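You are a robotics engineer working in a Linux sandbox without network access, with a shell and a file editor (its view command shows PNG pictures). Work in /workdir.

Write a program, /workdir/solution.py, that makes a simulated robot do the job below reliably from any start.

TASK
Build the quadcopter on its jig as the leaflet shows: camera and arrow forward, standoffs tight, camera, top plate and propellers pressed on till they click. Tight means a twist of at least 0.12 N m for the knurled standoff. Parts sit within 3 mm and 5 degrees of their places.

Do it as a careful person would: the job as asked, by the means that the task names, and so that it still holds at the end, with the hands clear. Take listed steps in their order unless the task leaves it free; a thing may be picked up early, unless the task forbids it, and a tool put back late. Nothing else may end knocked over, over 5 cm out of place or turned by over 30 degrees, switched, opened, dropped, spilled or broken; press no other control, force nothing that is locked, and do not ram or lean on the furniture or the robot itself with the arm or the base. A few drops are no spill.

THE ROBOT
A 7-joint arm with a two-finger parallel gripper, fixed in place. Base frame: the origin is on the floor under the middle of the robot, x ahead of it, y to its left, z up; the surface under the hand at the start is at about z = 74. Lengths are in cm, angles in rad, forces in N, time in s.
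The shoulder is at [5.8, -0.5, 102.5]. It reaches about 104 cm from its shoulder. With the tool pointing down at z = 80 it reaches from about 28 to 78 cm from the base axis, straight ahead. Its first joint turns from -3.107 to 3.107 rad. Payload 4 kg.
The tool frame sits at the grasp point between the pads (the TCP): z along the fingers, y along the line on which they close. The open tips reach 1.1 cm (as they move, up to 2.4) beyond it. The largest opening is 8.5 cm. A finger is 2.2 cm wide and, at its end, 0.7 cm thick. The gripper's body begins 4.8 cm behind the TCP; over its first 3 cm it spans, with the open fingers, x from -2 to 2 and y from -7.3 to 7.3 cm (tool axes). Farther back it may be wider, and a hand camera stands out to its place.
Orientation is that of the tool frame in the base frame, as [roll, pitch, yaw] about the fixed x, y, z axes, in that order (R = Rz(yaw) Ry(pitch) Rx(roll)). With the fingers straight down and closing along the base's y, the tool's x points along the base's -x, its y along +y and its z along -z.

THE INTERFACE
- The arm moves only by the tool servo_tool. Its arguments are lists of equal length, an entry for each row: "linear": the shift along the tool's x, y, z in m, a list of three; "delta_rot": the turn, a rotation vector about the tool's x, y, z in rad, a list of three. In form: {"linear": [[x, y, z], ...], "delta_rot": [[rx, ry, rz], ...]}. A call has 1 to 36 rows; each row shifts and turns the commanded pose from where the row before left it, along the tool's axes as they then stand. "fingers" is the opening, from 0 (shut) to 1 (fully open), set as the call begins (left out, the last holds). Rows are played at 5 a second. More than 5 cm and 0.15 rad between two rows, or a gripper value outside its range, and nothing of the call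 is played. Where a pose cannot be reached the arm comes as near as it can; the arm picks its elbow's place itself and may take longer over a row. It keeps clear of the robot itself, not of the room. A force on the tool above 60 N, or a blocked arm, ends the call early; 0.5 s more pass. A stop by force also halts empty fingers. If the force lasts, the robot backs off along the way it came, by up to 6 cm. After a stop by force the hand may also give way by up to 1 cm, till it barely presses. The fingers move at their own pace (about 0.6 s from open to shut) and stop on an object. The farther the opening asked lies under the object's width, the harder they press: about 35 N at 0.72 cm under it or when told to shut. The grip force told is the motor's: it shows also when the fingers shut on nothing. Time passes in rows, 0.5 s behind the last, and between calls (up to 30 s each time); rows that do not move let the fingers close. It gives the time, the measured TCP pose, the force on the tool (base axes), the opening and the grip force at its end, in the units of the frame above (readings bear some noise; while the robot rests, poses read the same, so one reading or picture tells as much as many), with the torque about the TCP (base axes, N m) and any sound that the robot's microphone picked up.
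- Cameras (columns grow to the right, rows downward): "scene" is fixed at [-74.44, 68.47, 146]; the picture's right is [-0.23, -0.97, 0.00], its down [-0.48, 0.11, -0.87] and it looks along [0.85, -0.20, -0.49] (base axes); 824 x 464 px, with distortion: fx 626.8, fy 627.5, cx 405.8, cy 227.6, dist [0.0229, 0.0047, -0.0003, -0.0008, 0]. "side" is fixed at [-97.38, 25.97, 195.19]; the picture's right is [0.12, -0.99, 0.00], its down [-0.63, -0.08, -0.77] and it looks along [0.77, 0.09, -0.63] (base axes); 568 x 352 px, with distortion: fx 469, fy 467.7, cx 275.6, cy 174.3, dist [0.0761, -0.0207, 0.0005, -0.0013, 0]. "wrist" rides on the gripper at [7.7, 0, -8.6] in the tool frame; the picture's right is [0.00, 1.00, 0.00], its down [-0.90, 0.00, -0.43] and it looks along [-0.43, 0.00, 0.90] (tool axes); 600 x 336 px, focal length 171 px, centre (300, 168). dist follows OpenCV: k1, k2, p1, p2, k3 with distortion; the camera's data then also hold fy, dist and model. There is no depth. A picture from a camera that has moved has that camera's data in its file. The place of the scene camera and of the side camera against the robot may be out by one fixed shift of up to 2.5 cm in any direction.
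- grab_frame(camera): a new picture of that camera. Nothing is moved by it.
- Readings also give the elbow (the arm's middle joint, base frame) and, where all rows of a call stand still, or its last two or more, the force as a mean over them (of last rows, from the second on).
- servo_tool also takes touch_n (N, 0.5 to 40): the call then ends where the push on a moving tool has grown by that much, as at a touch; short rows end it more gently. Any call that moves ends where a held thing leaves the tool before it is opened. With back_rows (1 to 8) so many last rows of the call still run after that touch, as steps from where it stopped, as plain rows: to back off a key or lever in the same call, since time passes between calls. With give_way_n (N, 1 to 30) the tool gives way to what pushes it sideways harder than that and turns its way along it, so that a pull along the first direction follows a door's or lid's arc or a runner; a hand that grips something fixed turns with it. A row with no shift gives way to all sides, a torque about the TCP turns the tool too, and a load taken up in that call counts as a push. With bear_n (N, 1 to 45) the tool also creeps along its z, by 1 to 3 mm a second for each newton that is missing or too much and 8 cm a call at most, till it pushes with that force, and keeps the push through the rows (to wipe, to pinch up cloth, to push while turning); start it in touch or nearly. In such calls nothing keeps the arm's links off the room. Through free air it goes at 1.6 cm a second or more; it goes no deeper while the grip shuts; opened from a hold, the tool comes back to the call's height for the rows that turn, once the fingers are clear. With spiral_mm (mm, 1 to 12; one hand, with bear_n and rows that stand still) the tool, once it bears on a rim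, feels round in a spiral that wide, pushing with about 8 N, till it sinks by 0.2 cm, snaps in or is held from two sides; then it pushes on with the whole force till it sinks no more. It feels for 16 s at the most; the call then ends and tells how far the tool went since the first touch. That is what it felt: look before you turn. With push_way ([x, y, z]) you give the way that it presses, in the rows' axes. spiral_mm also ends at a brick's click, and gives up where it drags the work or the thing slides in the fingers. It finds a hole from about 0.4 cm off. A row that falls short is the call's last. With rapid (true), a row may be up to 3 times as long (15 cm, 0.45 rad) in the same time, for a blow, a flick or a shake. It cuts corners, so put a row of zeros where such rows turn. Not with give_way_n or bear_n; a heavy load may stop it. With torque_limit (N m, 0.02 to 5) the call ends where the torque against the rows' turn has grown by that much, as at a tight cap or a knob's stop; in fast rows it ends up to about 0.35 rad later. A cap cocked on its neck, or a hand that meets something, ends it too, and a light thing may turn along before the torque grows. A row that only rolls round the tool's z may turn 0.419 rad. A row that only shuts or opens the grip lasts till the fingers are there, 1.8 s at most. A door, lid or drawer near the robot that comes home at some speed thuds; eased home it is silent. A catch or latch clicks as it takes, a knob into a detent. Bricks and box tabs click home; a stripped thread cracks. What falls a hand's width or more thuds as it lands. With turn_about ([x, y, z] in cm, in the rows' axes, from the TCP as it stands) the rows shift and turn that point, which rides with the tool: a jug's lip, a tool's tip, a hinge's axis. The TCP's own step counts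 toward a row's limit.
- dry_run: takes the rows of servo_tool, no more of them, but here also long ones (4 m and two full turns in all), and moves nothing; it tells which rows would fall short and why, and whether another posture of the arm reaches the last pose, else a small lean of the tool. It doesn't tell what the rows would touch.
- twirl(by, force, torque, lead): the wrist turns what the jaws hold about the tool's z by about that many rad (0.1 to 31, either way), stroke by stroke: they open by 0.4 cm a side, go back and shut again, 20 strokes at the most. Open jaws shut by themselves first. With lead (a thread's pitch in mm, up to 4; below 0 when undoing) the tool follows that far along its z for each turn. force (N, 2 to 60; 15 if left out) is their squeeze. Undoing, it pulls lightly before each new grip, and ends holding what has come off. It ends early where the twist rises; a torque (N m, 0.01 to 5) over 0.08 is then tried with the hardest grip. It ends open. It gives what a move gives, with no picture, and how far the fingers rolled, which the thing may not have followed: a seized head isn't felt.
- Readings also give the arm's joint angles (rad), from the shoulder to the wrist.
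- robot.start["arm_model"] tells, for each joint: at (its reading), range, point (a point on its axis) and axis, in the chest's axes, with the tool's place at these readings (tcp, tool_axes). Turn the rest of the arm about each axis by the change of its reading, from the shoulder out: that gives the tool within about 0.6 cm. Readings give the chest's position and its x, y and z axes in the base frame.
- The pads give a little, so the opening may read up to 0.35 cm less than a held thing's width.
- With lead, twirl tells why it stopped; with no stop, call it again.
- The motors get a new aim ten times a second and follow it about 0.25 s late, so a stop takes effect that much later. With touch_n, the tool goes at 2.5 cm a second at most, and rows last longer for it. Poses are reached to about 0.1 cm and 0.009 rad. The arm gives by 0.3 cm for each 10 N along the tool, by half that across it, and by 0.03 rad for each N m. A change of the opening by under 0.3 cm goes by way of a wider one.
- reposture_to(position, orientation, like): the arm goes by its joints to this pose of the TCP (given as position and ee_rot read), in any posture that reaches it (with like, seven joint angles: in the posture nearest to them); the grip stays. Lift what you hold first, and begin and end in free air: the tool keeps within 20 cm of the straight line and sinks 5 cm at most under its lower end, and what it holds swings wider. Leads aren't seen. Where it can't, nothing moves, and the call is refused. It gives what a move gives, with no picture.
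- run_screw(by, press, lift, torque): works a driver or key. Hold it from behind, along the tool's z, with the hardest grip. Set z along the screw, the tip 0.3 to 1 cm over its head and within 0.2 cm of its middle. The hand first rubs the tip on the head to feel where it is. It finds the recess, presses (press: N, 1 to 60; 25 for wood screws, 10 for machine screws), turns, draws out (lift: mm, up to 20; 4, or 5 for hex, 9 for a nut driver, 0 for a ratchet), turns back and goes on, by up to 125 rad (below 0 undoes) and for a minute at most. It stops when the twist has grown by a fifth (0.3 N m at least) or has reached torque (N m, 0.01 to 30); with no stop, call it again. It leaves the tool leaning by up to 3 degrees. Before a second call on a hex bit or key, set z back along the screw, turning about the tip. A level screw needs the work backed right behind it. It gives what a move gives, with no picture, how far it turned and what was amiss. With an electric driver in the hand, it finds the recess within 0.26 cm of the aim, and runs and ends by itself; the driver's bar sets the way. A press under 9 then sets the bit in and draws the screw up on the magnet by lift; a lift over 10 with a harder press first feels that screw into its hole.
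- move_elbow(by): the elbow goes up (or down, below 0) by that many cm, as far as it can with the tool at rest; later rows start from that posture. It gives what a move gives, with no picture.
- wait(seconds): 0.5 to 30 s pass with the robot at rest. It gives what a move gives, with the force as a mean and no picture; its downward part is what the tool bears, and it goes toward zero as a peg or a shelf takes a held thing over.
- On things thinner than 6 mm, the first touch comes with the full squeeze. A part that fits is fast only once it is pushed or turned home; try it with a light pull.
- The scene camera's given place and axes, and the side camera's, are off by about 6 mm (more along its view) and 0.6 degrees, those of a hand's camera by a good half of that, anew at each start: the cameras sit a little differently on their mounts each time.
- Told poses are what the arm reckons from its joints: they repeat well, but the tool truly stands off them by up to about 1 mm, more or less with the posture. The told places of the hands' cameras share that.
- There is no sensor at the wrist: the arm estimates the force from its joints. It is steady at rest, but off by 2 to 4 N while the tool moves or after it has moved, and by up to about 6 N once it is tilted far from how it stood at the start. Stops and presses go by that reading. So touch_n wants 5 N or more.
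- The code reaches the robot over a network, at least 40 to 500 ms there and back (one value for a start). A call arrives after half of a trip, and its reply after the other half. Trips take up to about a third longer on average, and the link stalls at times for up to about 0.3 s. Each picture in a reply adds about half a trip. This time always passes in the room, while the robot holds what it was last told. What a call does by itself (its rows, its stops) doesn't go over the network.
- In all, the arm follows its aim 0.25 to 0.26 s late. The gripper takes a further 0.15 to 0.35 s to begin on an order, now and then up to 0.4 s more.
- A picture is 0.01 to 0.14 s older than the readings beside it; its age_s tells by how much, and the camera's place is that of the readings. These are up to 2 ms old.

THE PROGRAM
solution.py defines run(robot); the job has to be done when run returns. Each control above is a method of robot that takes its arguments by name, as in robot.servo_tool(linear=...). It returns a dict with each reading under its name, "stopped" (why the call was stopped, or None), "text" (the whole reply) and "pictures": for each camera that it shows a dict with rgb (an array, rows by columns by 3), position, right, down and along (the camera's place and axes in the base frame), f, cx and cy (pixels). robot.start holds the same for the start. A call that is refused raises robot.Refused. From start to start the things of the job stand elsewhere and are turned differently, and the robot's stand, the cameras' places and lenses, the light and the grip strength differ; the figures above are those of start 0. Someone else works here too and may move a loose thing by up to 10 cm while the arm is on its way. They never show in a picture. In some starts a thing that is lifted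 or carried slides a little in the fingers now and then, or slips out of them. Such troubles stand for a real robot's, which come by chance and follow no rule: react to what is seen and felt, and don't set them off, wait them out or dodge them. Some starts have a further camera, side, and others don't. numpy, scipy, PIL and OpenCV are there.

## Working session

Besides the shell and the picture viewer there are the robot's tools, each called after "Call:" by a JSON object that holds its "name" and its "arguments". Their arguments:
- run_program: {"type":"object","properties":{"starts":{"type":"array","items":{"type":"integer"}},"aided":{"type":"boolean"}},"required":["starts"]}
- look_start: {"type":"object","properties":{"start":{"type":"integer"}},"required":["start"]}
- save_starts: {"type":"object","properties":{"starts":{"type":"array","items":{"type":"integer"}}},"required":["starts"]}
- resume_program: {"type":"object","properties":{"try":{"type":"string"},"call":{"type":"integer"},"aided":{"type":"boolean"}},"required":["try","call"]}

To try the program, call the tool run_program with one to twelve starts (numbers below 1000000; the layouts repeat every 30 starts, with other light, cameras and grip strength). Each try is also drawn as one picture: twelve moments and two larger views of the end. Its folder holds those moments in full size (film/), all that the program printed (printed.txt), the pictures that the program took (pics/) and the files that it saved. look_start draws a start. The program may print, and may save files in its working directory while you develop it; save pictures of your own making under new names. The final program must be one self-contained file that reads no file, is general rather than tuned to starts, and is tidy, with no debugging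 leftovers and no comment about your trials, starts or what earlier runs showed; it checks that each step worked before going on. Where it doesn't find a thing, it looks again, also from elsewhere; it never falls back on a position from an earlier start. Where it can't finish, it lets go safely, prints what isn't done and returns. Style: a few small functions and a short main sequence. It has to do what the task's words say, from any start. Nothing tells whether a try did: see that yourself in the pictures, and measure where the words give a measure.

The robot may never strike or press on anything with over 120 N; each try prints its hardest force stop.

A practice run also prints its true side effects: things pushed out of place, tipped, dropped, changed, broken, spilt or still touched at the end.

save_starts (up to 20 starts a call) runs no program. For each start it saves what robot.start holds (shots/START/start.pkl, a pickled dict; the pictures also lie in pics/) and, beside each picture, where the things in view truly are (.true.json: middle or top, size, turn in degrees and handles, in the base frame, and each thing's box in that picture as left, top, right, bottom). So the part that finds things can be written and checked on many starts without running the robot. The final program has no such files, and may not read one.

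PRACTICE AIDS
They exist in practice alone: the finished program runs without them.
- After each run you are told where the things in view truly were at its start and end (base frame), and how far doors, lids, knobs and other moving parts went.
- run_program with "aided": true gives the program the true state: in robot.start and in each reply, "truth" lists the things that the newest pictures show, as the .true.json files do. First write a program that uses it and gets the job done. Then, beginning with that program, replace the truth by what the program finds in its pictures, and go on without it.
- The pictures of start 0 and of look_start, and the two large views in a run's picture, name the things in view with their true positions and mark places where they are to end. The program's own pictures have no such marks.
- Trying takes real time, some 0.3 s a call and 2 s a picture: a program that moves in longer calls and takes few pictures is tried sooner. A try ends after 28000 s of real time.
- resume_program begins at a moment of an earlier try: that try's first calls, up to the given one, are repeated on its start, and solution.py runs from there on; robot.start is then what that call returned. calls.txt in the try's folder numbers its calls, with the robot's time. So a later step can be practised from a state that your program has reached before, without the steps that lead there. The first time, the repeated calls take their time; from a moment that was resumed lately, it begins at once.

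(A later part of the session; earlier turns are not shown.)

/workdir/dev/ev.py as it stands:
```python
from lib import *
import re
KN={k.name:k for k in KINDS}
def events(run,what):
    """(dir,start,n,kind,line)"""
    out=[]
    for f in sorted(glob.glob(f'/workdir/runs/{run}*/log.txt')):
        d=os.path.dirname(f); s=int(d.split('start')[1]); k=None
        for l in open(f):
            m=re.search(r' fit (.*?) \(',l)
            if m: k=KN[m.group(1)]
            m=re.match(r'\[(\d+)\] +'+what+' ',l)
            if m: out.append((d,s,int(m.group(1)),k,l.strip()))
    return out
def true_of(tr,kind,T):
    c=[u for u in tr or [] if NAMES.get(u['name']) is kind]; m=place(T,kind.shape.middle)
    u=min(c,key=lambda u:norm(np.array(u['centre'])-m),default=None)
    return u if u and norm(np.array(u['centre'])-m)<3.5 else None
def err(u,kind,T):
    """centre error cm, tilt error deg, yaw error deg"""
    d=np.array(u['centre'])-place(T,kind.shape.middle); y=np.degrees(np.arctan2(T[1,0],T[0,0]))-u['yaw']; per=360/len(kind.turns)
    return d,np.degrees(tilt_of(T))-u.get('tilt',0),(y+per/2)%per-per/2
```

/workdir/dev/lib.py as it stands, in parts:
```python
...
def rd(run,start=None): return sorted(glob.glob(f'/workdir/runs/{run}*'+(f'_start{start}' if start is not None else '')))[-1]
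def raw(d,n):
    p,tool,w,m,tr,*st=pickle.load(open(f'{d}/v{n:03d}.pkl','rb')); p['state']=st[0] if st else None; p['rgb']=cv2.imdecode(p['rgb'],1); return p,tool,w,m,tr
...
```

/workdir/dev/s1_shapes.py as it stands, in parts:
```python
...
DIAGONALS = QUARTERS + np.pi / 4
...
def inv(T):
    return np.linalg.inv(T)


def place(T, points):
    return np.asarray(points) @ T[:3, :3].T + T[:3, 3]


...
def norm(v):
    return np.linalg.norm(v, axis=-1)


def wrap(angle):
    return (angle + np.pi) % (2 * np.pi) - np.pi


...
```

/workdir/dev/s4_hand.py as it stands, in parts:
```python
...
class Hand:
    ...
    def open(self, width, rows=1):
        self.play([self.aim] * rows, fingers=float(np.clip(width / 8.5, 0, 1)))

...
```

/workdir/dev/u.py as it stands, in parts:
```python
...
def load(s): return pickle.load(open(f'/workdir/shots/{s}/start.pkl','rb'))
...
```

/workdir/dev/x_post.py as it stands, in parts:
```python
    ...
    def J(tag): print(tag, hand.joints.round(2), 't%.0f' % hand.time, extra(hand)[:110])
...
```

```bash
cd /workdir/runs; for f in 014_start*/log.txt 011_start*/log.txt; do echo "== $f"; awk '/== camera/{p=1} /== speed/{p=0} p' $f | grep -E "held|down|bear|after|pressed|snap|!!| end " | cut -c1-170 | head -16; done 2>/dev/null
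```

```text
== 014_start0/log.txt
== 014_start14/log.txt
[108]  held [-0.5 -0.4 -0.1 -1.1 0.3 -0.8] sup 0.84 w 3.08 T(-1 -1 1 t0)
[109]  held [0.6 -0.0 -0.8 0.1 4.5 -0.0] sup 0.88 w 3.08 T(0 -0 -1 t1)
[109]  down [0.7 0.6 8.1 -0.0 -0.0 0.0] [-1. -1. -0.] stopped in row 5: TOUCH
[109]   ~ heard: snap t 1344.9
[109]  bear 20 {'spiral_mm': 3} [-1. -0.  1.] the tool went since the first touch: [-0.04, -0.05, -0.08] / heard: snap / stopped in row 3: it sank and bears again, or is 
[109]  after [-0.5 0.1 0.6 1.0 -0.4 -0.1]
[110]  end [-0.5 -0.2 1.1 -1.4 -1.6 0.4] sup 0.86 col 0.74 T(-0 -0 1 t0)
== 014_start19/log.txt
== 014_start2/log.txt
[134] !! the grip has the wrong width 
[141]  held [1.4 0.6 -0.9 0.1 -0.9 1.4] sup 0.66 w 3.07 T(-2 -1 -1 t90)
[142]  held [1.5 -0.1 0.6 1.1 0.9 0.1] sup 0.73 w 3.07 T(-3 2 -4 t87)
[142]  down [0.1 0.6 11.7 0.4 -0.0 -0.0] [ 0. -0.  0.] stopped in row 4: TOUCH
[142]  bear 20 {'spiral_mm': 3} [2. 2. 6.] the tool went since the first touch: [0.67, -0.74, -0.03]
[142]  after [6.7 -7.6 11.1 0.9 -0.4 -2.0]
[143]  held [-0.0 -0.1 0.1 0.8 -0.2 0.3] sup 0.81 w 3.07 T(-3 2 -4 t88)
[143]  down [1.5 1.1 11.7 0.2 0.2 -0.1] [1. 0. 1.] stopped in row 4: TOUCH
[143]  bear 20 {'spiral_mm': 3} [3. 1. 7.] the tool went since the first touch: [0.45, -0.87, -0.05]
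[143]  after [5.9 -8.2 11.2 0.7 -0.5 -2.4]
[144]  held [-0.0 -0.1 0.0 0.4 0.1 0.3] sup 0.75 w 3.07 T(-2 3 -4 t88)
[144]  down [0.6 1.3 11.8 0.4 -0.2 -0.1] [1. 0. 1.] stopped in row 4: TOUCH
[144]  bear 20 {'spiral_mm': 3} [3. 3. 8.] the tool went since the first touch: [0.57, -0.81, -0.06]
[144]  after [6.3 -8.4 10.9 0.6 -0.6 -2.7]
[144] !! the part does not go on 
[148]  held [-0.4 -0.1 -1.0 0.2 -0.9 -0.7] sup 0.58 w 3.13 T(-1 -0 0 t90)
== 014_start24/log.txt
[110]  held [-0.2 1.1 -1.0 -0.1 3.1 -0.1] sup 0.86 w 1.89 T(-0 0 -0 t0)
[111]  held [1.4 -0.0 1.3 0.9 0.7 0.1] sup 0.76 w 1.89 T(-1 -0 -1 t1)
[111]  down [-0.1 -0.3 10.7 -0.1 0.2 0.1] [2. 1. 1.] stopped in row 4: TOUCH
[111]  bear 20 {'spiral_mm': 3} [1. 0. 1.] the tool went since the first touch: [0.0, 0.13, -0.58] / stopped in row 3: it sank and bears again, or is held from two sides
[111]  after [0.4 0.8 4.5 -0.1 1.2 -0.4]
[112]  held [-0.2 -0.2 -0.5 1.7 -1.1 -0.8] sup 0.66 w 1.89 T(-0 0 -1 t3)
[112]  down [0.7 -0.1 10.5 -0.1 -0.1 -0.1] [ 2.  0. -0.] stopped in row 4: TOUCH
[112]   ~ heard: snap t 1360.3
[112]  bear 20 {'spiral_mm': 3} [ 1. -0. -1.] the tool went since the first touch: [-0.01, 0.01, -0.85] / heard: snap / stopped in row 3: it sank and bears again, or is h
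[112]  after [1.1 0.4 1.8 0.8 -0.7 -0.1]
[113]  end [1.0 0.9 2.2 0.1 -2.1 1.8] sup 0.62 col 0.45 T(-0 -0 1 t0)
== 014_start26/log.txt
[178]  held [0.1 -0.2 -0.3 0.1 3.1 0.1] sup 0.83 w 1.91 T(1 -0 1 t0)
[179]  held [0.6 -0.3 -0.6 0.2 -0.2 -0.8] sup 0.68 w 1.91 T(0 -1 0 t3)
[179]  down [-0.0 0.2 4.3 -0.1 -0.2 -0.1] [ 2. -0.  2.] stopped in row 6: TOUCH
[179]   ~ heard: snap t 1570.0
[179]  bear 20 {'spiral_mm': 3} [ 0. -1. -1.] the tool went since the first touch: [-0.03, -0.06, -0.32] / heard: snap / stopped in row 3: it sank and bears again, or is 
[179]  after [0.7 0.9 0.9 1.7 -1.4 -0.1]
[180]  end [0.5 1.1 1.2 2.0 -1.7 1.4] sup 0.57 col 0.58 T(0 -0 1 t0)
== 014_start4/log.txt
[109]  held [-0.3 -0.1 0.1 -0.2 0.2 0.2] sup 0.86 w 1.88 T(-1 -1 1 t0)
[110]  held [0.8 -0.1 -0.7 0.0 0.8 -0.1] sup 0.72 w 1.88 T(-0 -0 0 t0)
[110]   ~ heard: snap t 1359.9
[110]  down [0.0 0.2 0.1 -0.2 -0.0 0.3] [-1.  0.  3.] heard: snap / stopped in row 6: TOUCH
[111]  end [1.1 0.8 2.0 1.1 -3.2 0.6] sup 0.63 col 0.54 T(-0 0 1 t0)
== 014_start5/log.txt
== 014_start6/log.txt
[116]  held [-0.2 -0.3 -0.8 -0.1 0.5 0.4] sup 0.78 w 1.87 T(0 -1 0 t0)
[117]  held [0.1 -0.1 -0.1 -0.1 0.1 -0.7] sup 0.80 w 1.87 T(1 -1 1 t1)
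[117]  down [1.2 0.2 9.4 -0.1 0.0 0.3] [-2.  1.  4.] stopped in row 5: TOUCH
[117]  bear 20 {'spiral_mm': 3} [-1.  0.  4.] the tool went since the first touch: [-0.14, -0.31, -0.54] / stopped in row 3: it sank and bears again, or is held from two 
[117]  after [-0.6 -3.0 3.9 -0.4 0.7 0.4]
[118]  held [0.4 0.1 -0.9 0.0 0.2 -0.1] sup 0.75 w 1.87 T(-1 -1 0 t2)
[118]  down [0.6 0.4 10.3 0.1 -0.2 -0.0] [0. 1. 3.] stopped in row 4: TOUCH
[118]  bear 20 {'spiral_mm': 3} [-1.  0.  4.] the tool went since the first touch: [-0.07, -0.31, -0.54] / stopped in row 3: it sank and bears again, or is held from two 
[118]  after [-0.2 -2.6 4.5 -0.4 1.0 0.2]
[119]  held [0.5 0.1 -0.7 -0.1 0.1 0.7] sup 0.76 w 1.87 T(-0 -2 -1 t2)
[119]  down [0.1 1.2 10.6 0.5 0.1 -0.0] [-0.  1.  3.] stopped in row 5: TOUCH
[119]  bear 20 {'spiral_mm': 3} [-1.  0.  4.] the tool went since the first touch: [-0.04, -0.36, -0.56] / stopped in row 3: it sank and bears again, or is held from two 
[119]  after [-0.3 -2.5 5.0 -0.7 0.8 -0.2]
[119] !! the part does not go on 
[123]  held [0.1 0.1 -0.7 -0.3 0.4 0.6] sup 0.78 w 1.91 T(1 -0 0 t0)
[124]  held [0.2 0.0 -0.2 0.0 -0.1 0.4] sup 0.78 w 1.91 T(1 -0 0 t1)
== 014_start7/log.txt
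[158]  held [0.1 -0.7 -0.7 0.1 -2.4 0.1] sup 0.80 w 1.92 T(0 -0 1 t1)
[159]  held [0.5 0.2 -0.5 0.2 1.0 0.9] sup 0.70 w 1.92 T(0 -1 -0 t1)
[159]   ~ heard: snap t 1625.1
[159]  down [-0.1 -0.1 1.0 -0.2 0.0 0.1] [ 1. -1.  4.] heard: snap
[160]  end [0.2 1.2 2.1 1.0 -2.5 2.2] sup 0.71 col 0.75 T(0 -0 1 t0)
== 014_start8/log.txt
== 014_start9/log.txt
[122]  held [0.2 0.4 -0.7 0.1 0.9 -0.1] sup 0.80 w 1.92 T(-0 1 -0 t0)
[123]  held [0.5 -0.3 -0.7 0.2 0.8 -1.1] sup 0.74 w 1.92 T(-1 0 -0 t1)
[123]  down [-0.1 0.0 4.7 -0.1 -0.3 0.0] [-1. -2.  2.] stopped in row 6: TOUCH
[123]   ~ heard: snap t 1382.4
[123]  bear 20 {'spiral_mm': 3} [ 0. -0.  1.] the tool went since the first touch: [0.08, -0.06, -0.34] / heard: snap / stopped in row 3: it sank and bears again, or is h
[123]  after [1.4 0.3 1.0 1.4 -0.6 0.3]
[124]  end [2.5 1.1 3.2 1.3 -2.4 -0.1] sup 0.68 col 0.61 T(1 -0 0 t0)
[126]  end [1.1 -0.2 0.6 0.5 -1.0 -0.3] sup 0.79 col 0.68 T(1 -0 0 t0)
== 011_start*/log.txt
```

```bash
cd /workdir/runs; awk '/== camera/{p=1} /== speed/{p=0} p' 014_start6/log.txt | cut -c1-150 | tail -22; for f in 014_start*/log.txt; do echo "$f $(grep calibrated $f | cut -c1-100)"; awk '/== clamp/{p=1} /== stand/{p=0} p' $f | grep -E " end " | cut -c1-170; done
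```

```text
[125]  down [0.7 -0.2 9.2 0.2 -0.0 -0.4] [0. 1. 3.] stopped in row 5: TOUCH
[125]  bear 20 {'spiral_mm': 3} [ 0. -1.  2.] the tool went since the first touch: [-0.01, -0.18, -0.54] / stopped in row 3: it sank and bears again, 
[125]  after [0.8 -1.5 3.8 -0.4 0.3 -0.5]
[126]  held [0.5 -0.1 -1.1 0.1 0.2 -0.7] sup 0.77 w 1.87 T(0 -1 -0 t2)
[126]  down [0.5 -0.2 10.4 -0.1 0.2 -0.1] [-1. -0.  4.] stopped in row 4: TOUCH
[126]  bear 20 {'spiral_mm': 3} [-1.  2.  4.] the tool went since the first touch: [-0.03, -0.22, -0.55] / stopped in row 3: it sank and bears again, 
[126]  after [0.1 -2.4 4.5 -0.8 1.0 -0.1]
[126] !! the part does not go on 
[126]  aside (1.0 17.6 0.00 y-95 t0) [0.7 0.7 1.9 -0.1 0.1 -0.1] [-1.  1.  4.]
[128]  fit camera (1.0 17.4 -0.00 y-96 t0) sup 0.84 T(-1 -1 1 t0)
[128]  plan direct at 0.0 -0.0 3.3 w 1.8 lean 0 cost 0.23
[129]  hover col 0.85 sup 0.75 n 133
[129]  fit camera (1.0 17.4 -0.00 y-95 t0) sup 0.88 T(-1 -1 1 t0)
[129]  shut 1.87 of 1.78 [-1.  0.  2.]
[130]  held [0.5 -0.8 -1.0 0.2 0.9 -0.3] sup 0.87 w 1.87 T(0 -1 0 t0)
[131]  held [0.4 -0.2 -0.5 0.2 0.2 -0.1] sup 0.77 w 1.87 T(-0 -2 -1 t1)
[131]  down [-0.5 -0.3 9.9 -0.1 0.2 0.1] [-1.  0.  5.] stopped in row 5: TOUCH
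[131]   ~ heard: snap t 1441.2
[131]  bear 20 {'spiral_mm': 3} [-2.  0.  4.] the tool went since the first touch: [0.1, -0.13, -0.86] / heard: snap / stopped in row 3: it sank and b
[131]  after [1.1 -0.7 1.1 0.7 -0.5 0.2]
[132]  end [1.7 0.4 2.7 2.7 -0.4 1.2] sup 0.65 col 0.47 T(1 -2 1 t0)
[134]  end [0.9 -1.2 0.1 0.4 -1.6 0.1] sup 0.80 col 0.56 T(1 -2 1 t0)
014_start0/log.txt [7] calibrated (47.3 40.2 73.97 y-135 t0) [-1.2 -2.0 4.5 -0.3 0.1 -0.0] [1.  0.6 0. ] [0.57 0.71 0.8
014_start14/log.txt [7] calibrated (51.8 -0.0 74.00 y180 t0) [2.4 -0.2 5.5 -0.0 0.1 0.4] [1.3 0.6 0. ] [0.66 0.66 0.87 0
[75]  end [-0.2 -0.6 -0.6 -0.4 -3.9 -1.4] sup 0.52 col 0.87 T(0 -1 0 t0)
014_start19/log.txt [7] calibrated (51.7 -5.0 74.01 y-180 t0) [0.3 -2.2 -2.3 -0.2 0.0 0.1] [-0.9 -0.2  0. ] [0.59 0.54 0
014_start2/log.txt [7] calibrated (47.3 47.1 74.00 y-135 t0) [-3.6 0.5 5.7 0.2 0.1 0.1] [0.4 1.3 0. ] [0.67 0.63 0.81 0
[102]  end [1.0 0.3 0.3 -1.1 -0.8 -0.1] sup 0.67 col 0.92 T(-0 0 0 t0)
014_start24/log.txt [7] calibrated (56.8 5.0 73.98 y180 t0) [-3.1 -2.9 2.5 0.2 -0.4 -0.1] [-0.9  0.9  0. ] [0.69 0.61 0.
[70]  end [0.2 -0.2 0.2 -0.5 0.2 -0.1] sup 0.65 col 0.91 T(1 -0 0 t0)
014_start26/log.txt [7] calibrated (47.2 40.2 73.96 y-135 t0) [-3.7 -0.5 -3.7 -0.1 0.2 0.1] [0.8 0.2 0. ] [0.54 0.47 0.7
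[80]  end [0.3 -0.1 -0.1 -1.8 -0.3 0.4] sup 0.65 col 0.89 T(1 -0 1 t0)
014_start4/log.txt [7] calibrated (51.8 -14.9 74.02 y180 t0) [1.4 1.6 -2.2 0.1 0.3 -0.1] [-0.3  1.   0. ] [0.71 0.53 0.
[81]  end [1.1 0.5 0.0 -1.2 1.8 -0.0] sup 0.64 col 0.93 T(1 0 -0 t0)
014_start5/log.txt [7] calibrated (50.7 36.7 74.02 y-135 t0) [-1.0 -4.8 2.7 -0.0 -0.1 0.0] [0.4 0.9 0. ] [0.76 0.68 0.8
[63]  end [0.3 0.8 0.3 -0.7 -0.5 0.1] sup 0.72 col 0.85 T(1 0 0 t0)
014_start6/log.txt [7] calibrated (50.8 36.7 73.99 y-135 t0) [-0.5 -1.3 -4.5 0.3 0.3 0.4] [ 0.  -0.9  0. ] [0.58 0.57 0
[73]  end [-0.5 -0.8 -0.1 -0.6 -0.3 0.2] sup 0.76 col 0.83 T(-0 -3 0 t0)
014_start7/log.txt [7] calibrated (40.1 47.3 73.98 y-135 t0) [-4.2 -2.4 2.6 0.1 0.3 -0.1] [-1.   0.7  0. ] [0.7  0.8  0
[69]  end [0.9 -0.6 -2.1 3.9 1.3 0.0] sup 0.58 col 0.89 T(1 -1 0 t0)
014_start8/log.txt [7] calibrated (51.8 5.1 74.01 y-180 t0) [1.9 0.3 -1.9 -0.1 -0.0 0.5] [-0.5  1.1  0. ] [0.56 0.41 0.
014_start9/log.txt [7] calibrated (47.2 33.1 74.03 y-135 t0) [0.2 1.2 -1.9 -0.3 0.2 0.1] [-0.9 -0.5  0. ] [0.71 0.6  0.
[84]  end [0.9 0.6 -0.1 -1.0 0.4 0.3] sup 0.71 col 0.89 T(1 1 -0 t0)
```

```bash
cd /workdir/runs; for s in 2 4 6 7 9 14 24 26; do echo "== $s"; awk '/== blue prop/{p=1} p' 014_start$s/log.txt | grep -E "motor|down|after|pressed|snap| end |!!" | sed -e 's/stopped in row//' -e 's/^\[[0-9]*\] *//' | cut -c1-88 | awk '{printf "%s | ", $0} /end /{print ""}' | sed -e 's/ heard: snap t [0-9.]*//g' | awk '{gsub(/ +/," "); print}' | cut -c1-330 | head -6; echo; done
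```

```text
== 2
motor [1.9 -0.1 0.1 -0.0 -0.0 1.2] sup 0.79 | ~ | down [0.1 0.4 -0.2 0.2 -0.1 -0.1] [2. 0. 1.] heard: snap | end [-0.2 2.8 3.2 1.2 4.7 0.4] sup 0.83 col 0.80 T(-1 1 -1 t0) | 
end [-0.1 0.2 -1.1 -0.1 0.9 -0.3] sup 0.91 col 0.74 T(-1 1 -1 t0) | 
motor [-0.4 0.5 -0.5 -0.0 0.0 0.6] sup 0.84 | ~ | down [0.3 0.1 -0.9 -0.0 0.4 -0.1] [2. 1. 4.] heard: snap | end [-1.0 2.1 1.3 -0.7 -2.3 -1.7] sup 0.81 col 0.73 T(-0 0 -2 t0) | 
motor [1.1 0.4 -0.1 0.0 -0.0 -0.5] sup 0.79 | !! the part is not seen in the fingers | ~ | down [-0.0 0.3 -0.7 -0.2 0.4 -0.0] [1. 1. 2.] heard: snap | end [0.3 0.7 0.7 -2.2 0.4 0.3] sup 0.85 col 0.74 | 
motor [0.1 -1.3 -0.1 -0.0 -0.0 0.8] sup 0.78 | travel short out of reach, approached as far as the arm can: row 18 (row 18: joint 7 at | !! the arm stopped: None out of reach, approached as far as the arm can: row 1 (row 1: j | travel short out of reach, approached as far as the arm can: row 1 (row 1: joint 7 at it | down [-0.2 
end [0.0 -3.4 -1.1 -0.7 0.2 -0.0] sup 0.85 col 0.49 | 

== 4
motor [0.0 0.5 0.1 0.0 0.0 -0.2] sup 0.77 | ~ | down [0.1 -0.3 -1.0 0.1 -0.3 -0.1] [-1. -1. 3.] heard: snap | end [-0.4 -0.0 0.9 2.0 1.6 0.3] sup 0.72 col 0.97 | 
motor [0.4 -0.4 0.0 0.0 -0.0 0.1] sup 0.83 | down [0.5 -0.5 -0.2 0.2 -0.0 -0.2] [-1. 0. 3.] | ~ | bear 15 {} [-6. 2. 16.] heard: snap | pressed [0.4 -0.5 -1.6 -0.2 -0.3 -0.2] | end [0.6 0.2 -1.9 1.4 -0.3 -0.3] sup 0.94 col 0.66 T(1 -0 -1 t0) | 
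motor [1.2 -1.0 -0.5 -0.0 0.0 -0.8] sup 0.81 | ~ | down [0.1 -0.1 -0.6 -0.1 0.1 0.5] [1. 1. 3.] heard: snap | end [0.2 0.6 -1.4 0.1 1.1 0.7] sup 0.85 col 0.88 T(-0 0 -1 t0) | 
motor [-0.0 -0.4 -0.3 -0.0 -0.0 0.1] sup 0.82 | down [0.1 -0.7 -0.4 -0.2 -0.2 -0.1] [0. 0. 4.] | ~ | bear 15 {} [-1. -1. 14.] heard: snap | pressed [0.3 -0.9 -1.4 -0.5 -0.2 -0.2] | end [1.8 -2.2 3.1 -4.5 3.2 -0.8] sup 0.75 col 0.71 | 
end [0.3 -0.1 -1.5 -1.0 1.7 -0.0] sup 0.84 col 0.70 | 

== 6
motor [0.9 0.4 -0.0 0.0 -0.0 0.4] sup 0.87 | ~ | down [0.1 0.7 0.4 0.1 0.1 -0.0] [1. 3. 6.] heard: snap | end [0.2 2.1 3.0 0.9 3.3 0.4] sup 0.83 col 0.88 | 
end [0.3 -0.4 -1.0 0.1 0.2 -0.1] sup 0.90 col 0.81 | 
motor [-0.2 2.3 -0.1 0.0 -0.0 1.6] sup 0.88 | down [0.5 -0.4 0.0 -0.0 0.2 0.1] [-0. 0. 4.] | ~ | bear 15 {} [-4. -2. 15.] heard: snap | pressed [0.6 -0.1 -0.9 0.1 0.1 -0.1] | end [0.5 0.1 -0.9 -0.7 0.3 0.2] sup 0.93 col 0.83 | 
motor [0.9 0.1 0.3 0.0 0.0 -0.4] sup 0.79 | ~ | down [0.3 -0.4 -1.1 0.2 0.1 -0.3] [-2. -1. 4.] heard: snap | end [0.5 -0.3 -0.6 0.3 -0.3 -0.2] sup 0.83 col 0.64 T(1 -1 -1 t0) | 
motor [0.6 -3.2 0.2 -0.0 0.0 1.9] sup 0.80 | ~ | down [0.1 -0.0 -1.1 -0.0 0.2 -0.2] [-0. -0. 2.] heard: snap | end [0.4 -0.1 -1.1 0.5 -0.1 -0.2] sup 0.82 col 0.74 T(-0 -1 -1 t0) | 

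== 7
motor [0.7 0.2 0.4 0.0 -0.0 0.3] sup 0.82 | ~ | down [-0.2 0.5 0.2 0.3 -0.1 0.2] [0. 1. 3.] heard: snap | end [0.1 3.1 3.5 1.2 4.7 1.0] sup 0.86 col 0.85 T(1 0 -1 t0) | 
end [0.3 0.2 -0.7 0.2 -0.2 0.3] sup 0.92 col 0.79 T(1 0 -1 t0) | 
motor [0.4 1.9 0.1 0.0 -0.0 1.0] sup 0.86 | down [0.1 0.2 -0.1 -0.1 0.2 0.1] [-0. -1. 3.] | ~ | bear 15 {} [-4. -5. 16.] heard: snap | pressed [-0.1 0.4 -1.2 -0.0 0.2 0.2] | end [-0.1 0.7 -0.9 0.3 0.4 0.3] sup 0.95 col 0.81 | 
motor [2.4 0.4 0.2 -0.0 -0.0 -1.3] sup 0.82 | ~ | down [-0.2 0.9 0.7 -0.0 -0.2 0.1] [0. 0. 2.] heard: snap | end [0.0 0.7 0.6 0.8 -1.5 -0.1] sup 0.82 col 0.87 | 
motor [0.5 -0.9 0.4 -0.0 0.0 0.3] sup 0.84 | down [-0.1 0.5 -0.6 0.1 0.0 0.1] [-0. -1. 4.] | ~ | bear 15 {} [-1. -5. 15.] heard: snap | pressed [-0.1 0.2 -1.6 0.1 -0.1 0.1] | end [-0.1 0.9 -0.4 0.2 0.1 0.3] sup 0.91 col 0.74 T(0 0 -1 t0) | 

== 9
motor [1.9 0.0 -0.5 0.0 -0.0 1.1] sup 0.81 | ~ | down [-0.1 1.3 0.2 0.1 0.4 -0.2] [0. 3. 3.] heard: snap | end [-0.2 3.2 3.8 1.3 5.2 0.3] sup 0.84 col 0.87 T(0 0 -2 t0) | 
end [0.0 0.2 -1.2 -0.0 0.4 -0.4] sup 0.91 col 0.77 T(0 0 -2 t0) | 
motor [-0.3 2.5 -0.8 0.0 0.0 1.7] sup 0.85 | down [0.6 -0.1 -0.1 -0.2 -0.2 0.2] [0. 0. 1.] | ~ | bear 15 {} [-3. -1. 15.] heard: snap | pressed [1.1 0.3 -1.8 0.0 -0.3 0.3] | end [1.2 0.5 -0.8 0.4 0.6 0.2] sup 0.94 col 0.72 | 
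motor [-1.9 0.4 0.6 0.0 0.0 1.1] sup 0.82 | ~ | down [-0.3 -0.2 -1.5 0.2 -0.2 0.0] [ 2. -1. 2.] heard: snap | end [-0.3 -0.1 -0.8 -0.2 0.3 0.5] sup 0.86 col 0.77 | 
motor [-0.1 -3.0 -0.2 -0.0 0.0 1.3] sup 0.81 | ~ | down [1.0 -0.1 -0.6 -0.1 -0.1 0.1] [ 2. -1. 2.] heard: snap | end [2.4 -0.4 2.0 -2.0 -0.6 -0.2] sup 0.78 col 0.63 T(-0 0 -2 t0) | 
end [0.2 0.1 -1.2 -0.6 0.3 0.2] sup 0.85 col 0.69 T(-0 0 -2 t0) | 

== 14
motor [0.3 0.3 0.5 -0.0 -0.0 -0.4] sup 0.85 | ~ | down [0.8 0.1 0.1 0.3 -0.1 0.1] [-2. 0. 6.] heard: snap | end [1.4 0.7 2.4 3.4 1.9 0.6] sup 0.86 col 0.91 T(-0 -0 -1 t0) | 
end [-0.2 -1.0 -0.9 0.3 0.2 0.1] sup 0.90 col 0.82 T(-0 -0 -1 t0) | 
motor [1.4 1.0 0.1 -0.0 -0.0 1.3] sup 0.85 | down [-0.1 1.4 -1.4 0.2 0.2 -0.0] [-2. 0. 1.] | ~ | bear 15 {} [-7. 2. 14.] heard: snap | pressed [0.1 1.2 -3.1 0.3 -0.2 0.3] | end [0.5 -0.1 -1.3 0.8 0.1 -2.0] sup 0.93 col 0.74 T(1 0 -1 t0) | 
motor [0.2 -0.1 0.1 0.0 -0.0 0.1] sup 0.78 | ~ | down [0.4 0.4 -0.3 -0.1 0.1 -0.2] [-0. -0. 4.] heard: snap | end [0.2 0.6 0.6 -0.7 -0.6 -0.0] sup 0.76 col 0.90 | 
motor [-0.8 -1.6 0.2 -0.0 0.0 0.8] sup 0.83 | ~ | down [0.3 -0.1 -0.0 0.1 0.0 -0.1] [ 0. -1. 5.] heard: snap | end [1.3 -2.1 3.0 -2.8 1.5 -0.2] sup 0.84 col 0.73 | 
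end [-0.7 -0.2 -1.0 -0.7 0.9 0.1] sup 0.90 col 0.72 | 

== 24
motor [-0.1 -0.1 0.2 0.0 -0.0 -0.4] sup 0.84 | ~ | down [0.8 0.2 -0.2 0.1 -0.1 0.1] [2. 0. 5.] heard: snap | end [1.5 1.5 2.5 3.9 2.3 0.6] sup 0.82 col 0.89 | 
end [0.1 -0.3 -0.8 0.4 0.4 0.0] sup 0.90 col 0.82 | 
motor [1.4 1.2 -0.0 0.0 0.0 1.2] sup 0.85 | down [0.2 0.1 -0.7 -0.3 0.2 -0.4] [ 2. -1. 3.] | ~ | bear 15 {} [-4. -1. 16.] heard: snap | pressed [0.3 0.2 -1.8 -0.3 -0.1 -0.0] | end [0.6 0.5 -1.3 0.1 1.2 -0.2] sup 0.74 col 0.50 T(1 -0 -1 t0) | 
motor [-2.5 2.5 0.3 0.0 0.0 2.4] sup 0.85 | !! the part slipped out 5: the held thing left the tool | down [0.5 0.1 -0.3 0.1 -0.0 -0.3] [2. 0. 0.] | ~ | bear 15 {} [-3. -1. 15.] heard: snap | pressed [0.2 0.1 -1.8 0.1 -0.1 -0.4] | end [0.7 -0.1 -1.1 0.4 0.1 -0.3] sup 0.86 col 0.56 T(0 -0 -1 t0) | 
motor [-1.1 -2.1 0.3 -0.0 0.0 1.1] sup 0.81 | ~ | down [1.1 -0.4 -0.1 -0.3 0.1 0.3] [ 2. -1. 3.] heard: snap | end [1.4 -0.9 1.5 -1.5 1.2 0.1] sup 0.75 col 0.64 | 

== 26
motor [1.8 -0.3 -0.1 0.0 -0.0 1.0] sup 0.81 | down [0.2 -0.0 -0.2 0.0 0.2 0.4] [ 0. -0. 1.] | ~ | bear 15 {} [-2. -2. 15.] heard: snap | pressed [0.4 0.1 -1.4 -0.0 0.2 0.3] | end [-0.0 0.9 -0.1 -0.4 2.3 0.3] sup 0.80 col 0.86 T(-0 -1 -1 t0) | 
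motor [0.1 -1.2 -0.0 -0.0 0.0 -0.6] sup 0.81 | travel short out of reach, approached as far as the arm can: row 16 (row 16: joint 7 at | down [0.1 0.3 -0.5 -0.1 0.1 -0.1] [ 1. -1. 0.] | ~ | bear 15 {} [-5. -3. 16.] heard: snap | pressed [0.4 0.7 -2.0 0.2 -0.2 -0.1] | end [0.2 1.2 -0.7 1.6 0.1 -0.7] sup 0.66 col 0.66 T(1 0 -1 t0)
motor [3.7 -0.2 -0.3 -0.0 -0.0 -2.1] sup 0.76 | ~ | down [0.1 0.6 -0.2 0.0 0.2 -0.1] [1. 0. 1.] heard: snap | end [-1.5 0.6 1.0 0.6 -2.5 0.1] sup 0.73 col 0.88 | 
motor [0.3 -3.6 0.1 -0.0 -0.0 1.8] sup 0.76 | down [0.5 0.1 -0.5 -0.1 0.3 -0.3] [-0. 1. 0.] | ~ | bear 15 {} [-4. -2. 14.] heard: snap | pressed [0.1 0.5 -1.8 -0.0 0.2 -0.4] | end [0.2 0.1 -1.4 -0.5 0.6 -0.3] sup 0.76 col 0.59 | 
```

```bash
cd /workdir/runs; for s in 4 6 7 9 14 24 26; do echo "== $s"; awk '/== blue arm/{p=1} /== clamp/{p=0} p' 014_start$s/log.txt | grep -E "plan direct|down|after| end " | sed -e 's/stopped in row//' -e 's/^\[[0-9]*\] *//' -e 's/ cost.*//' -e 's/ sup .* col [0-9.]*//' -e 's/plan direct at//' | cut -c1-70 | awk '{printf "%s | ", $0} /end /{print ""}' | cut -c1-200; done
```

```text
== 4
 7.8 -0.0 2.4 w 1.8 lean 0 | down [0.8 -1.0 -0.4 -0.3 -0.2 -0.2] [-1.  0.  6.]  | end [0.2 -0.3 -0.8 0.1 -0.9 0.1] T(1 0 -0 t0) | 
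 7.8 0.0 2.4 w 1.8 lean 0 | down [0.8 -0.1 0.2 0.2 -0.0 -0.1] [-0.  0.  5.]  | end [1.5 -0.9 3.0 0.2 -0.5 -0.3] T(0 0 -0 t0) | 
end [0.7 0.2 0.3 0.4 0.5 -0.2] T(0 0 -0 t0) | 
 7.8 -0.0 2.4 w 1.8 lean 0 | down [1.0 -0.7 -0.8 -0.2 -0.4 -0.1] [-1.  1.  4.]  | end [0.7 -0.3 0.0 -1.4 0.5 -0.4] T(0 -2 -0 t0) | 
 7.8 -0.0 2.4 w 1.8 lean 0 | down [-0.1 -0.2 -1.8 0.4 0.0 -0.0] [-1.  0.  5.]  | end [0.9 -0.7 -1.9 1.0 1.7 0.1] T(1 -1 -0 t0) | 
== 6
 7.8 -0.0 2.4 w 1.8 lean 0 | down [0.7 0.2 0.5 -0.1 -0.1 -0.1] [-0. -0.  3.]  21: TOUCH | end [0.6 -0.2 0.9 1.5 -0.9 0.3] T(0 -0 0 t0) | 
 14.0 -0.0 3.2 w 2.8 lean 0 | down [0.5 0.2 0.7 0.1 0.1 0.0] [-1. -1.  6.]  | end [0.7 0.4 -0.7 -0.9 -1.0 1.0] T(0 -0 0 t0) | 
 14.0 -0.0 3.2 w 2.8 lean 0 | down [0.3 0.1 0.1 -0.1 -0.1 -0.3] [1. 1. 4.]  21: TOUCH | end [0.7 0.5 -1.1 1.9 1.3 -0.7] T(0 -1 0 t0) | 
 7.8 -0.0 2.4 w 1.8 lean 0 | down [0.2 0.0 -0.8 0.2 0.4 -0.3] [1. 0. 5.]  | end [-0.3 0.7 -0.8 -0.3 0.2 -0.1] T(0 -0 0 t0) | 
== 7
 7.5 -0.0 2.6 w 1.8 lean 20 | down [0.0 0.8 0.2 0.1 0.3 0.0] [ 1. -3.  2.]  | end [-0.3 0.7 0.3 0.5 -0.9 0.1] T(1 1 0 t0) | 
 7.8 -0.0 2.4 w 1.8 lean 0 | down [-0.4 0.1 0.4 0.1 0.1 0.4] [ 0. -1.  5.]  | end [-0.3 0.6 0.1 0.2 0.9 0.5] T(-0 0 0 t0) | 
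 14.1 0.3 3.4 w 2.8 lean 20 | down [-0.6 -0.1 -1.1 -0.1 -0.2 0.0] [2. 0. 3.]  | end [0.3 -0.3 0.8 2.2 1.1 -1.3] T(-0 -0 0 t0) | 
 7.8 -0.0 2.4 w 1.8 lean 0 | down [-0.6 -0.1 0.4 0.1 -0.3 -0.2] [ 0. -0.  4.]  | end [0.5 0.1 -0.6 -0.3 0.9 -0.2] T(1 -1 0 t0) | 
== 9
 7.8 -0.0 2.4 w 1.8 lean 0 |  10.6 -0.0 2.4 w 1.8 lean 0 | down [-0.4 0.2 0.0 -0.2 -0.2 -0.0] [-1. -1.  3.]  | end [-0.4 -0.1 -0.1 -0.1 -0.5 -0.2] T(-0 0 -0 t0) | 
 10.6 0.0 2.4 w 1.8 lean 0 | down [-0.1 1.0 0.5 0.1 0.3 0.1] [-0. -1.  3.]  | end [0.7 1.1 0.6 0.5 0.4 0.1] T(-0 1 -0 t0) | 
 7.8 0.0 2.4 w 1.8 lean 0 | down [0.0 0.4 0.6 -0.1 -0.0 0.2] [-2.  1.  3.]  | end [-0.6 1.7 3.4 1.4 -0.2 0.0] T(-0 0 -0 t0) | 
end [-0.6 0.2 0.3 -0.1 -1.0 -0.1] T(-0 0 -0 t0) | 
 7.7 -0.0 2.6 w 1.8 lean 10 |  9.2 -0.0 2.4 w 1.8 lean 0 | down [-0.4 -0.3 -1.1 0.0 0.2 0.2] [-2. -0.  2.]  | end [1.0 -0.9 0.5 0.8 0.6 0.2] T(1 -1 -0 t0) | 
== 14
 14.0 -0.0 3.2 w 2.8 lean 0 | down [-0.5 0.4 -0.1 -0.2 -0.1 0.2] [ 0.  0. -0.]  21: TOUCH | end [-0.3 0.5 -0.3 -1.3 -0.5 -0.3] T(-1 1 0 t0) | 
 14.0 0.0 3.2 w 2.8 lean 0 | down [0.7 0.6 -0.2 0.0 0.0 0.1] [-2.  0.  2.]  | end [0.7 0.3 -0.2 -0.3 1.0 0.4] T(1 1 0 t0) | 
 7.8 0.0 2.4 w 1.8 lean 0 | travel short out of reach, approached as far as the arm can: row 9 (ro | down [0.5 -0.6 1.3 -0.4 0.2 0.4] [-2.  2.  0.]  21: TOUCH | end [1.3 0.8 2.8 1.1 -1.4 0.1] T(-0 0 0
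end [0.3 -0.1 0.5 -0.1 -0.1 0.2] T(-0 0 0 t0) | 
 7.8 -0.0 2.4 w 1.8 lean 0 | down [-0.4 -0.1 -1.3 0.3 0.1 0.2] [-0.  1. -0.]  21: TOUCH | end [0.3 -1.3 -0.1 -0.0 0.5 0.3] T(-0 -1 0 t0) | 
== 24
 7.8 -0.0 2.4 w 1.8 lean 0 | down [0.6 0.0 0.2 -0.1 -0.2 0.0] [ 1. -2.  2.]  | end [0.3 0.0 -0.3 0.3 -0.6 -0.0] T(0 1 0 t0) | 
 7.8 0.0 2.4 w 1.8 lean 0 | down [-0.1 0.1 0.8 -0.1 0.1 -0.1] [ 1. -2.  5.]  | end [1.1 -0.9 3.2 -0.5 -0.3 0.3] T(0 -0 0 t0) | 
end [-0.0 0.2 0.7 -0.3 0.7 0.0] T(0 -0 0 t0) | 
 14.0 -0.0 3.2 w 2.8 lean 0 | down [-0.2 0.9 0.0 0.1 -0.2 -0.2] [ 1. -2.  3.]  | end [-1.5 0.7 -1.3 0.5 -1.0 -0.3] T(-1 -0 0 t0) | 
 13.9 -0.2 3.4 w 2.8 lean 20 | down [-0.1 0.3 0.7 -0.1 0.1 0.1] [ 1. -2.  3.]  | end [-1.6 0.1 -0.8 0.1 1.0 -0.4] T(0 1 0 t0) | 
== 26
 7.8 -0.0 2.4 w 1.8 lean 0 | down [0.8 -0.0 -0.8 -0.3 -0.1 -0.0] [2. 1. 1.]  | end [0.5 -0.7 -0.3 1.1 0.3 -0.1] T(1 1 1 t0) | 
 7.8 0.0 2.4 w 1.8 lean 0 | down [-0.0 1.3 0.5 0.1 0.2 -0.4] [0. 0. 4.]  | end [0.1 0.4 0.7 -0.5 1.2 -0.2] T(0 -0 1 t0) | 
 7.8 0.0 2.4 w 1.8 lean 0 | down [0.7 0.5 0.9 -0.2 -0.2 0.1] [-1. -1.  3.]  | end [-0.5 1.7 3.2 0.4 -3.0 -0.3] T(1 0 1 t0) | 
end [0.0 0.1 -0.1 -0.2 -1.5 0.1] T(1 0 1 t0) | 
 7.8 -0.0 2.4 w 1.8 lean 0 | down [-0.1 0.4 -1.2 -0.1 0.3 0.2] [-0.  0.  4.]  | end [-1.2 0.0 -2.4 0.0 -0.2 0.2] T(1 0 1 t0) | 
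```

```bash
cd /workdir/dev; cat > t1.py <<'E'
from ev import *
for s in (26,24,9,6):
    d=rd('014',s); N=len(glob.glob(d+'/v*.pkl')); last=None; print('==',s)
    marks={int(m.group(1)):m.group(2) for l in open(d+'/log.txt') if (m:=re.match(r'\[(\d+)\] == (.*?) t ',l))}; cur=''
    for n in range(23,N+1):
        p,tool,w,m,tr=raw(d,n); st=p['state']; J=st['jig']; cur=marks.get(n-1,cur)
        if len(st['built'])<5: continue
        row={}
        for u in tr:
            c=place(inv(J),u['centre'])
            if 'arm' in u['name']:
                a=np.arctan2(c[1],c[0]); k=int(np.floor(a/(np.pi/2)))%4; row[k]=(round(wrap(a-DIAGONALS[k])*norm(c[:2])*10), int(round((u['yaw']-np.degrees(np.arctan2(J[1,0],J[0,0]))-45+45)%90-45)))
        r=[row.get(k) for k in range(4)]
        if None not in r and r!=last and (last is None or max(abs(a[0]-b[0])+abs(a[1]-b[1]) for a,b in zip(r,last))>=2): print(n,cur,r); last=r
E
OMP_NUM_THREADS=1 python3 t1.py
```

```text
== 26
75 clamp plate [(1, 0), (0, 0), (-1, 0), (0, 0)]
86 standoff [(0, 0), (-2, -1), (-2, -3), (2, 1)]
157 standoff [(3, 2), (0, 0), (-1, -1), (3, 2)]
163 standoff [(1, 1), (-1, -1), (-2, -2), (2, 1)]
174 standoff [(1, 1), (0, 0), (-2, -2), (2, 2)]
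== 24
65 clamp plate [(0, 0), (0, 0), (1, 0), (0, 0)]
76 standoff [(-1, -1), (0, 0), (0, 1), (0, 0)]
113 camera [(0, 0), (0, 1), (1, 1), (0, 1)]
159 red propeller [(0, 0), (2, 1), (1, 2), (1, 1)]
== 9
79 clamp plate [(0, -1), (1, 0), (0, 0), (1, 0)]
84 clamp plate [(0, 0), (1, 0), (0, 0), (0, 1)]
90 standoff [(1, 1), (2, 2), (-1, -1), (2, 1)]
96 standoff [(2, 2), (2, 2), (2, 2), (3, 2)]
107 standoff [(2, 1), (2, 2), (0, 1), (1, 1)]
== 6
68 clamp plate [(0, 0), (0, 1), (0, 0), (0, 0)]
73 clamp plate [(0, 0), (0, 1), (0, 0), (1, -1)]
79 standoff [(0, 0), (0, 1), (0, -1), (2, 2)]
90 standoff [(1, 1), (1, 2), (1, 0), (3, 2)]
112 standoff [(2, 2), (2, 3), (1, 1), (4, 3)]
146 flight controller [(0, 0), (0, 1), (0, 0), (3, 2)]
170 red propeller [(1, 1), (1, 2), (0, 0), (3, 2)]
```

```bash
cd /workdir/dev; grep -h "no click" ../runs/01[14]*/log.txt | wc -l; sed -n '/^\[171\]/,$p' ../runs/014_start24/log.txt | head -14 | cut -c1-140; cat > t1.py <<'E'
from ev import *
import collections
seen=set()
for d in sorted(glob.glob('/workdir/runs/01[14]*')):
    for f in sorted(glob.glob(d+'/v*.pkl')):
        p,tool,w,m,tr,*st=pickle.load(open(f,'rb'))
        if not st or not st[0] or st[0]['load']: continue
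        for u in tr or []:
            if u.get('tilt',0)>25:
                key=(d[-8:],u['name'],round(u['tilt']/8))
                if key not in seen: seen.add(key); print(d[-11:],f[-8:-4],u['name'],u['tilt'],u['centre'])
E
OMP_NUM_THREADS=1 python3 t1.py; cut -c1-150 ../runs/014_start19/log.txt | head -40
```

```text
0
[171]  held [-0.4 0.1 0.4 -0.4 0.0 -0.0] sup 0.74 w 1.73 T(-0 2 1 t27)
[171] !! the part slipped out stopped in row 5: the held thing left the tool
[174] look round [ 16. -42.   1.] [('blue p', 0.76)]
[176]  fit blue propeller (12.3 -38.6 -0.01 y80 t0) sup 0.87 T(-0 -0 -1 t0)
[176]  plan direct at -0.0 0.0 3.2 w 1.8 lean 0 cost 0.50
[177]  hover col 0.89 sup 0.79 n 300
[177]  fit blue propeller (12.3 -38.6 -0.01 y80 t0) sup 0.88 T(-0 -0 -1 t0)
[177]  shut 1.79 of 1.80 [ 3. -0.  0.]
[178]  held [-0.3 0.3 0.1 -0.1 -0.5 -0.5] sup 0.93 w 1.79 T(0 1 -0 t1)
[179]  held [0.1 0.1 0.0 0.2 -0.9 0.2] sup 0.84 w 1.79 T(0 0 -0 t0)
[179]  down [0.5 0.1 -0.3 0.1 -0.0 -0.3] [2. 0. 0.] 
[179]   ~ heard: snap t 1739.5
[179]  bear 15 {} [-3. -1. 15.] heard: snap
[179]  pressed [0.2 0.1 -1.8 0.1 -0.1 -0.4]
/014_start0 v023 red motor arm 96 [35.2, 20.6, 75.2]
/014_start0 v023 knurled standoff 90 [24.2, 69.0, 74.7]
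014_start14 v023 blue motor arm 96 [50.4, 18.1, 75.2]
014_start19 v023 blue speed controller board 47 [44.4, -23.2, 75.8]
/014_start2 v054 orange nose camera 90 [63.1, 32.5, 74.9]
014_start24 v023 blue propeller 90 [41.3, 12.8, 74.9]
014_start24 v087 knurled standoff 90 [52.8, 21.2, 74.7]
014_start26 v023 red propeller 90 [13.8, 45.6, 74.9]
/014_start8 v090 blue motor arm 92 [38.8, 54.9, 75.9]
/014_start8 v090 knurled standoff 90 [45.5, 53.0, 74.7]
[1] jig 0.58 (51.7 -5.0 73.87 y-180 t0)
[7] calibrated (51.7 -5.0 74.01 y-180 t0) [0.3 -2.2 -2.3 -0.2 0.0 0.1] [-0.9 -0.2  0. ] [0.59 0.54 0.79 0.82 0.68 0.81 0.79]
[22] leaflet (-20.0 -11.8 0.00 y1 t0) missing [] weak [('flight controller', np.float64(0.18))]
[22] == bottom plate t 57 cpu 16
[24]  fit red arm (-5.4 -5.1 0.51 y79 t0) sup 0.86 T(0 -0 1 t0)
[24]  plan aside at 10.6 -0.0 2.5 w 1.8 lean 0 cost 0.41
[25]  hover col 0.83 sup 0.76 n 201
[25]  fit red arm (-5.4 -5.1 0.52 y79 t0) sup 0.82 T(0 -0 1 t0)
[25]  shut 1.84 of 1.82 [ 0. -0.  1.]
[26]  held [0.4 0.2 -0.3 -0.2 -0.9 -0.1] sup 0.82 w 1.84 T(-0 -0 0 t0)
[27]  held [-0.2 -0.0 2.4 0.1 0.8 0.0] sup 0.84 w 1.84 T(-0 -0 0 t1)
[27]  aside (15.4 39.1 -0.00 y-151 t0) [0.9 -0.8 -0.0 0.0 0.0 0.3] [-0. -0.  2.]
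[29]  fit red propeller (10.3 -2.1 0.56 y127 t0) sup 0.89 T(1 -1 -0 t0)
[29]  plan aside at 0.0 0.0 2.5 w 1.8 lean 0 cost 0.00
[30]  hover col 0.60 sup 0.79 n 219
[30]  fit red propeller (10.3 -2.1 0.58 y127 t0) sup 0.87 T(1 -0 -1 t0)
[30]  shut 1.80 of 1.80 [0. 0. 1.]
[31]  held [0.0 -0.5 0.1 0.7 -0.6 0.1] sup 0.80 w 1.80 T(0 -1 0 t0)
[32]  held [-0.5 -0.0 0.5 -0.5 0.4 0.1] sup 0.91 w 1.80 T(1 1 1 t1)
[32]  aside (17.0 -40.0 0.00 y-109 t0) [0.2 -0.1 -1.0 -0.2 0.0 -0.2] [-0.  0.  2.]
[34]  not found bottom plate (3.5 20.8 0.26 y151 t3) T(1 1 -0 t3)
[37] look round [ 3. 21.  3.] [('red ar', 0.62), ('speed ', 0.61), ('blue p', 0.35), ('blue p', 0.23), ('flight', 0.31), ('camera', 0.59), ('clamp ', 
[39]  not found bottom plate (-13.4 28.6 0.27 y-56 t3) 
[42] look round [-14.  29.   3.] [('camera', 0.5), ('clamp ', 0.78), ('bottom', 0.66), ('top pl', 0.74)]
[44]  not found bottom plate (3.6 20.7 0.32 y61 t3) T(2 -0 -1 t3)
[47] look round [ 3. 21.  3.] [('red ar', 0.69), ('speed ', 0.61), ('blue p', 0.52), ('blue p', 0.24), ('flight', 0.3), ('camera', 0.48), ('clamp ', 0
[49]  not found bottom plate (3.5 20.7 0.28 y-119 t3) T(1 -0 -0 t3)
[52] look round [ 3. 21.  3.] [('red ar', 0.67), ('speed ', 0.57), ('blue p', 0.45), ('blue p', 0.29), ('flight', 0.32), ('camera', 0.55), ('clamp ', 
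[54]  not found bottom plate (-13.5 28.6 0.27 y125 t3) 
[57] look round [-14.  29.   3.] [('camera', 0.47), ('clamp ', 0.77), ('top pl', 0.72), ('bottom', 0.53)]
[59]  not found bottom plate (3.6 20.6 0.64 y61 t7) T(-0 -0 -4 t3)
[62] look round [ 3. 21.  3.] [('red ar', 0.74), ('speed ', 0.59), ('blue p', 0.46), ('blue p', 0.4), ('flight', 0.43), ('camera', 0.49), ('clamp ', 0
[64]  not found bottom plate (-13.5 28.6 0.25 y-145 t2) 
[67] look round [-14.  29.   3.] [('camera', 0.45), ('clamp ', 0.76), ('top pl', 0.72), ('bottom', 0.22)]
[69]  not found bottom plate (3.9 21.7 1.64 y73 t17) T(-1 8 -13 t3)
[72] look round [ 3. 22.  4.] [('red ar', 0.75), ('speed ', 0.56), ('blue p', 0.46), ('blue p', 0.4), ('flight', 0.35), ('camera', 0.48), ('clamp ', 0
[74]  not found bottom plate (-13.4 28.6 0.22 y123 t2) 
[77] look round [-13.  29.   3.] [('camera', 0.46), ('clamp ', 0.79), ('top pl', 0.7), ('bottom', 0.26)]
[79]  not found bottom plate (3.4 21.6 1.27 y-20 t13) T(-4 7 -10 t3)
[82] look round [ 3. 21.  4.] [('red ar', 0.76), ('speed ', 0.59), ('blue p', 0.47), ('blue p', 0.38), ('flight', 0.37), ('camera', 0.46), ('clamp ', 
```

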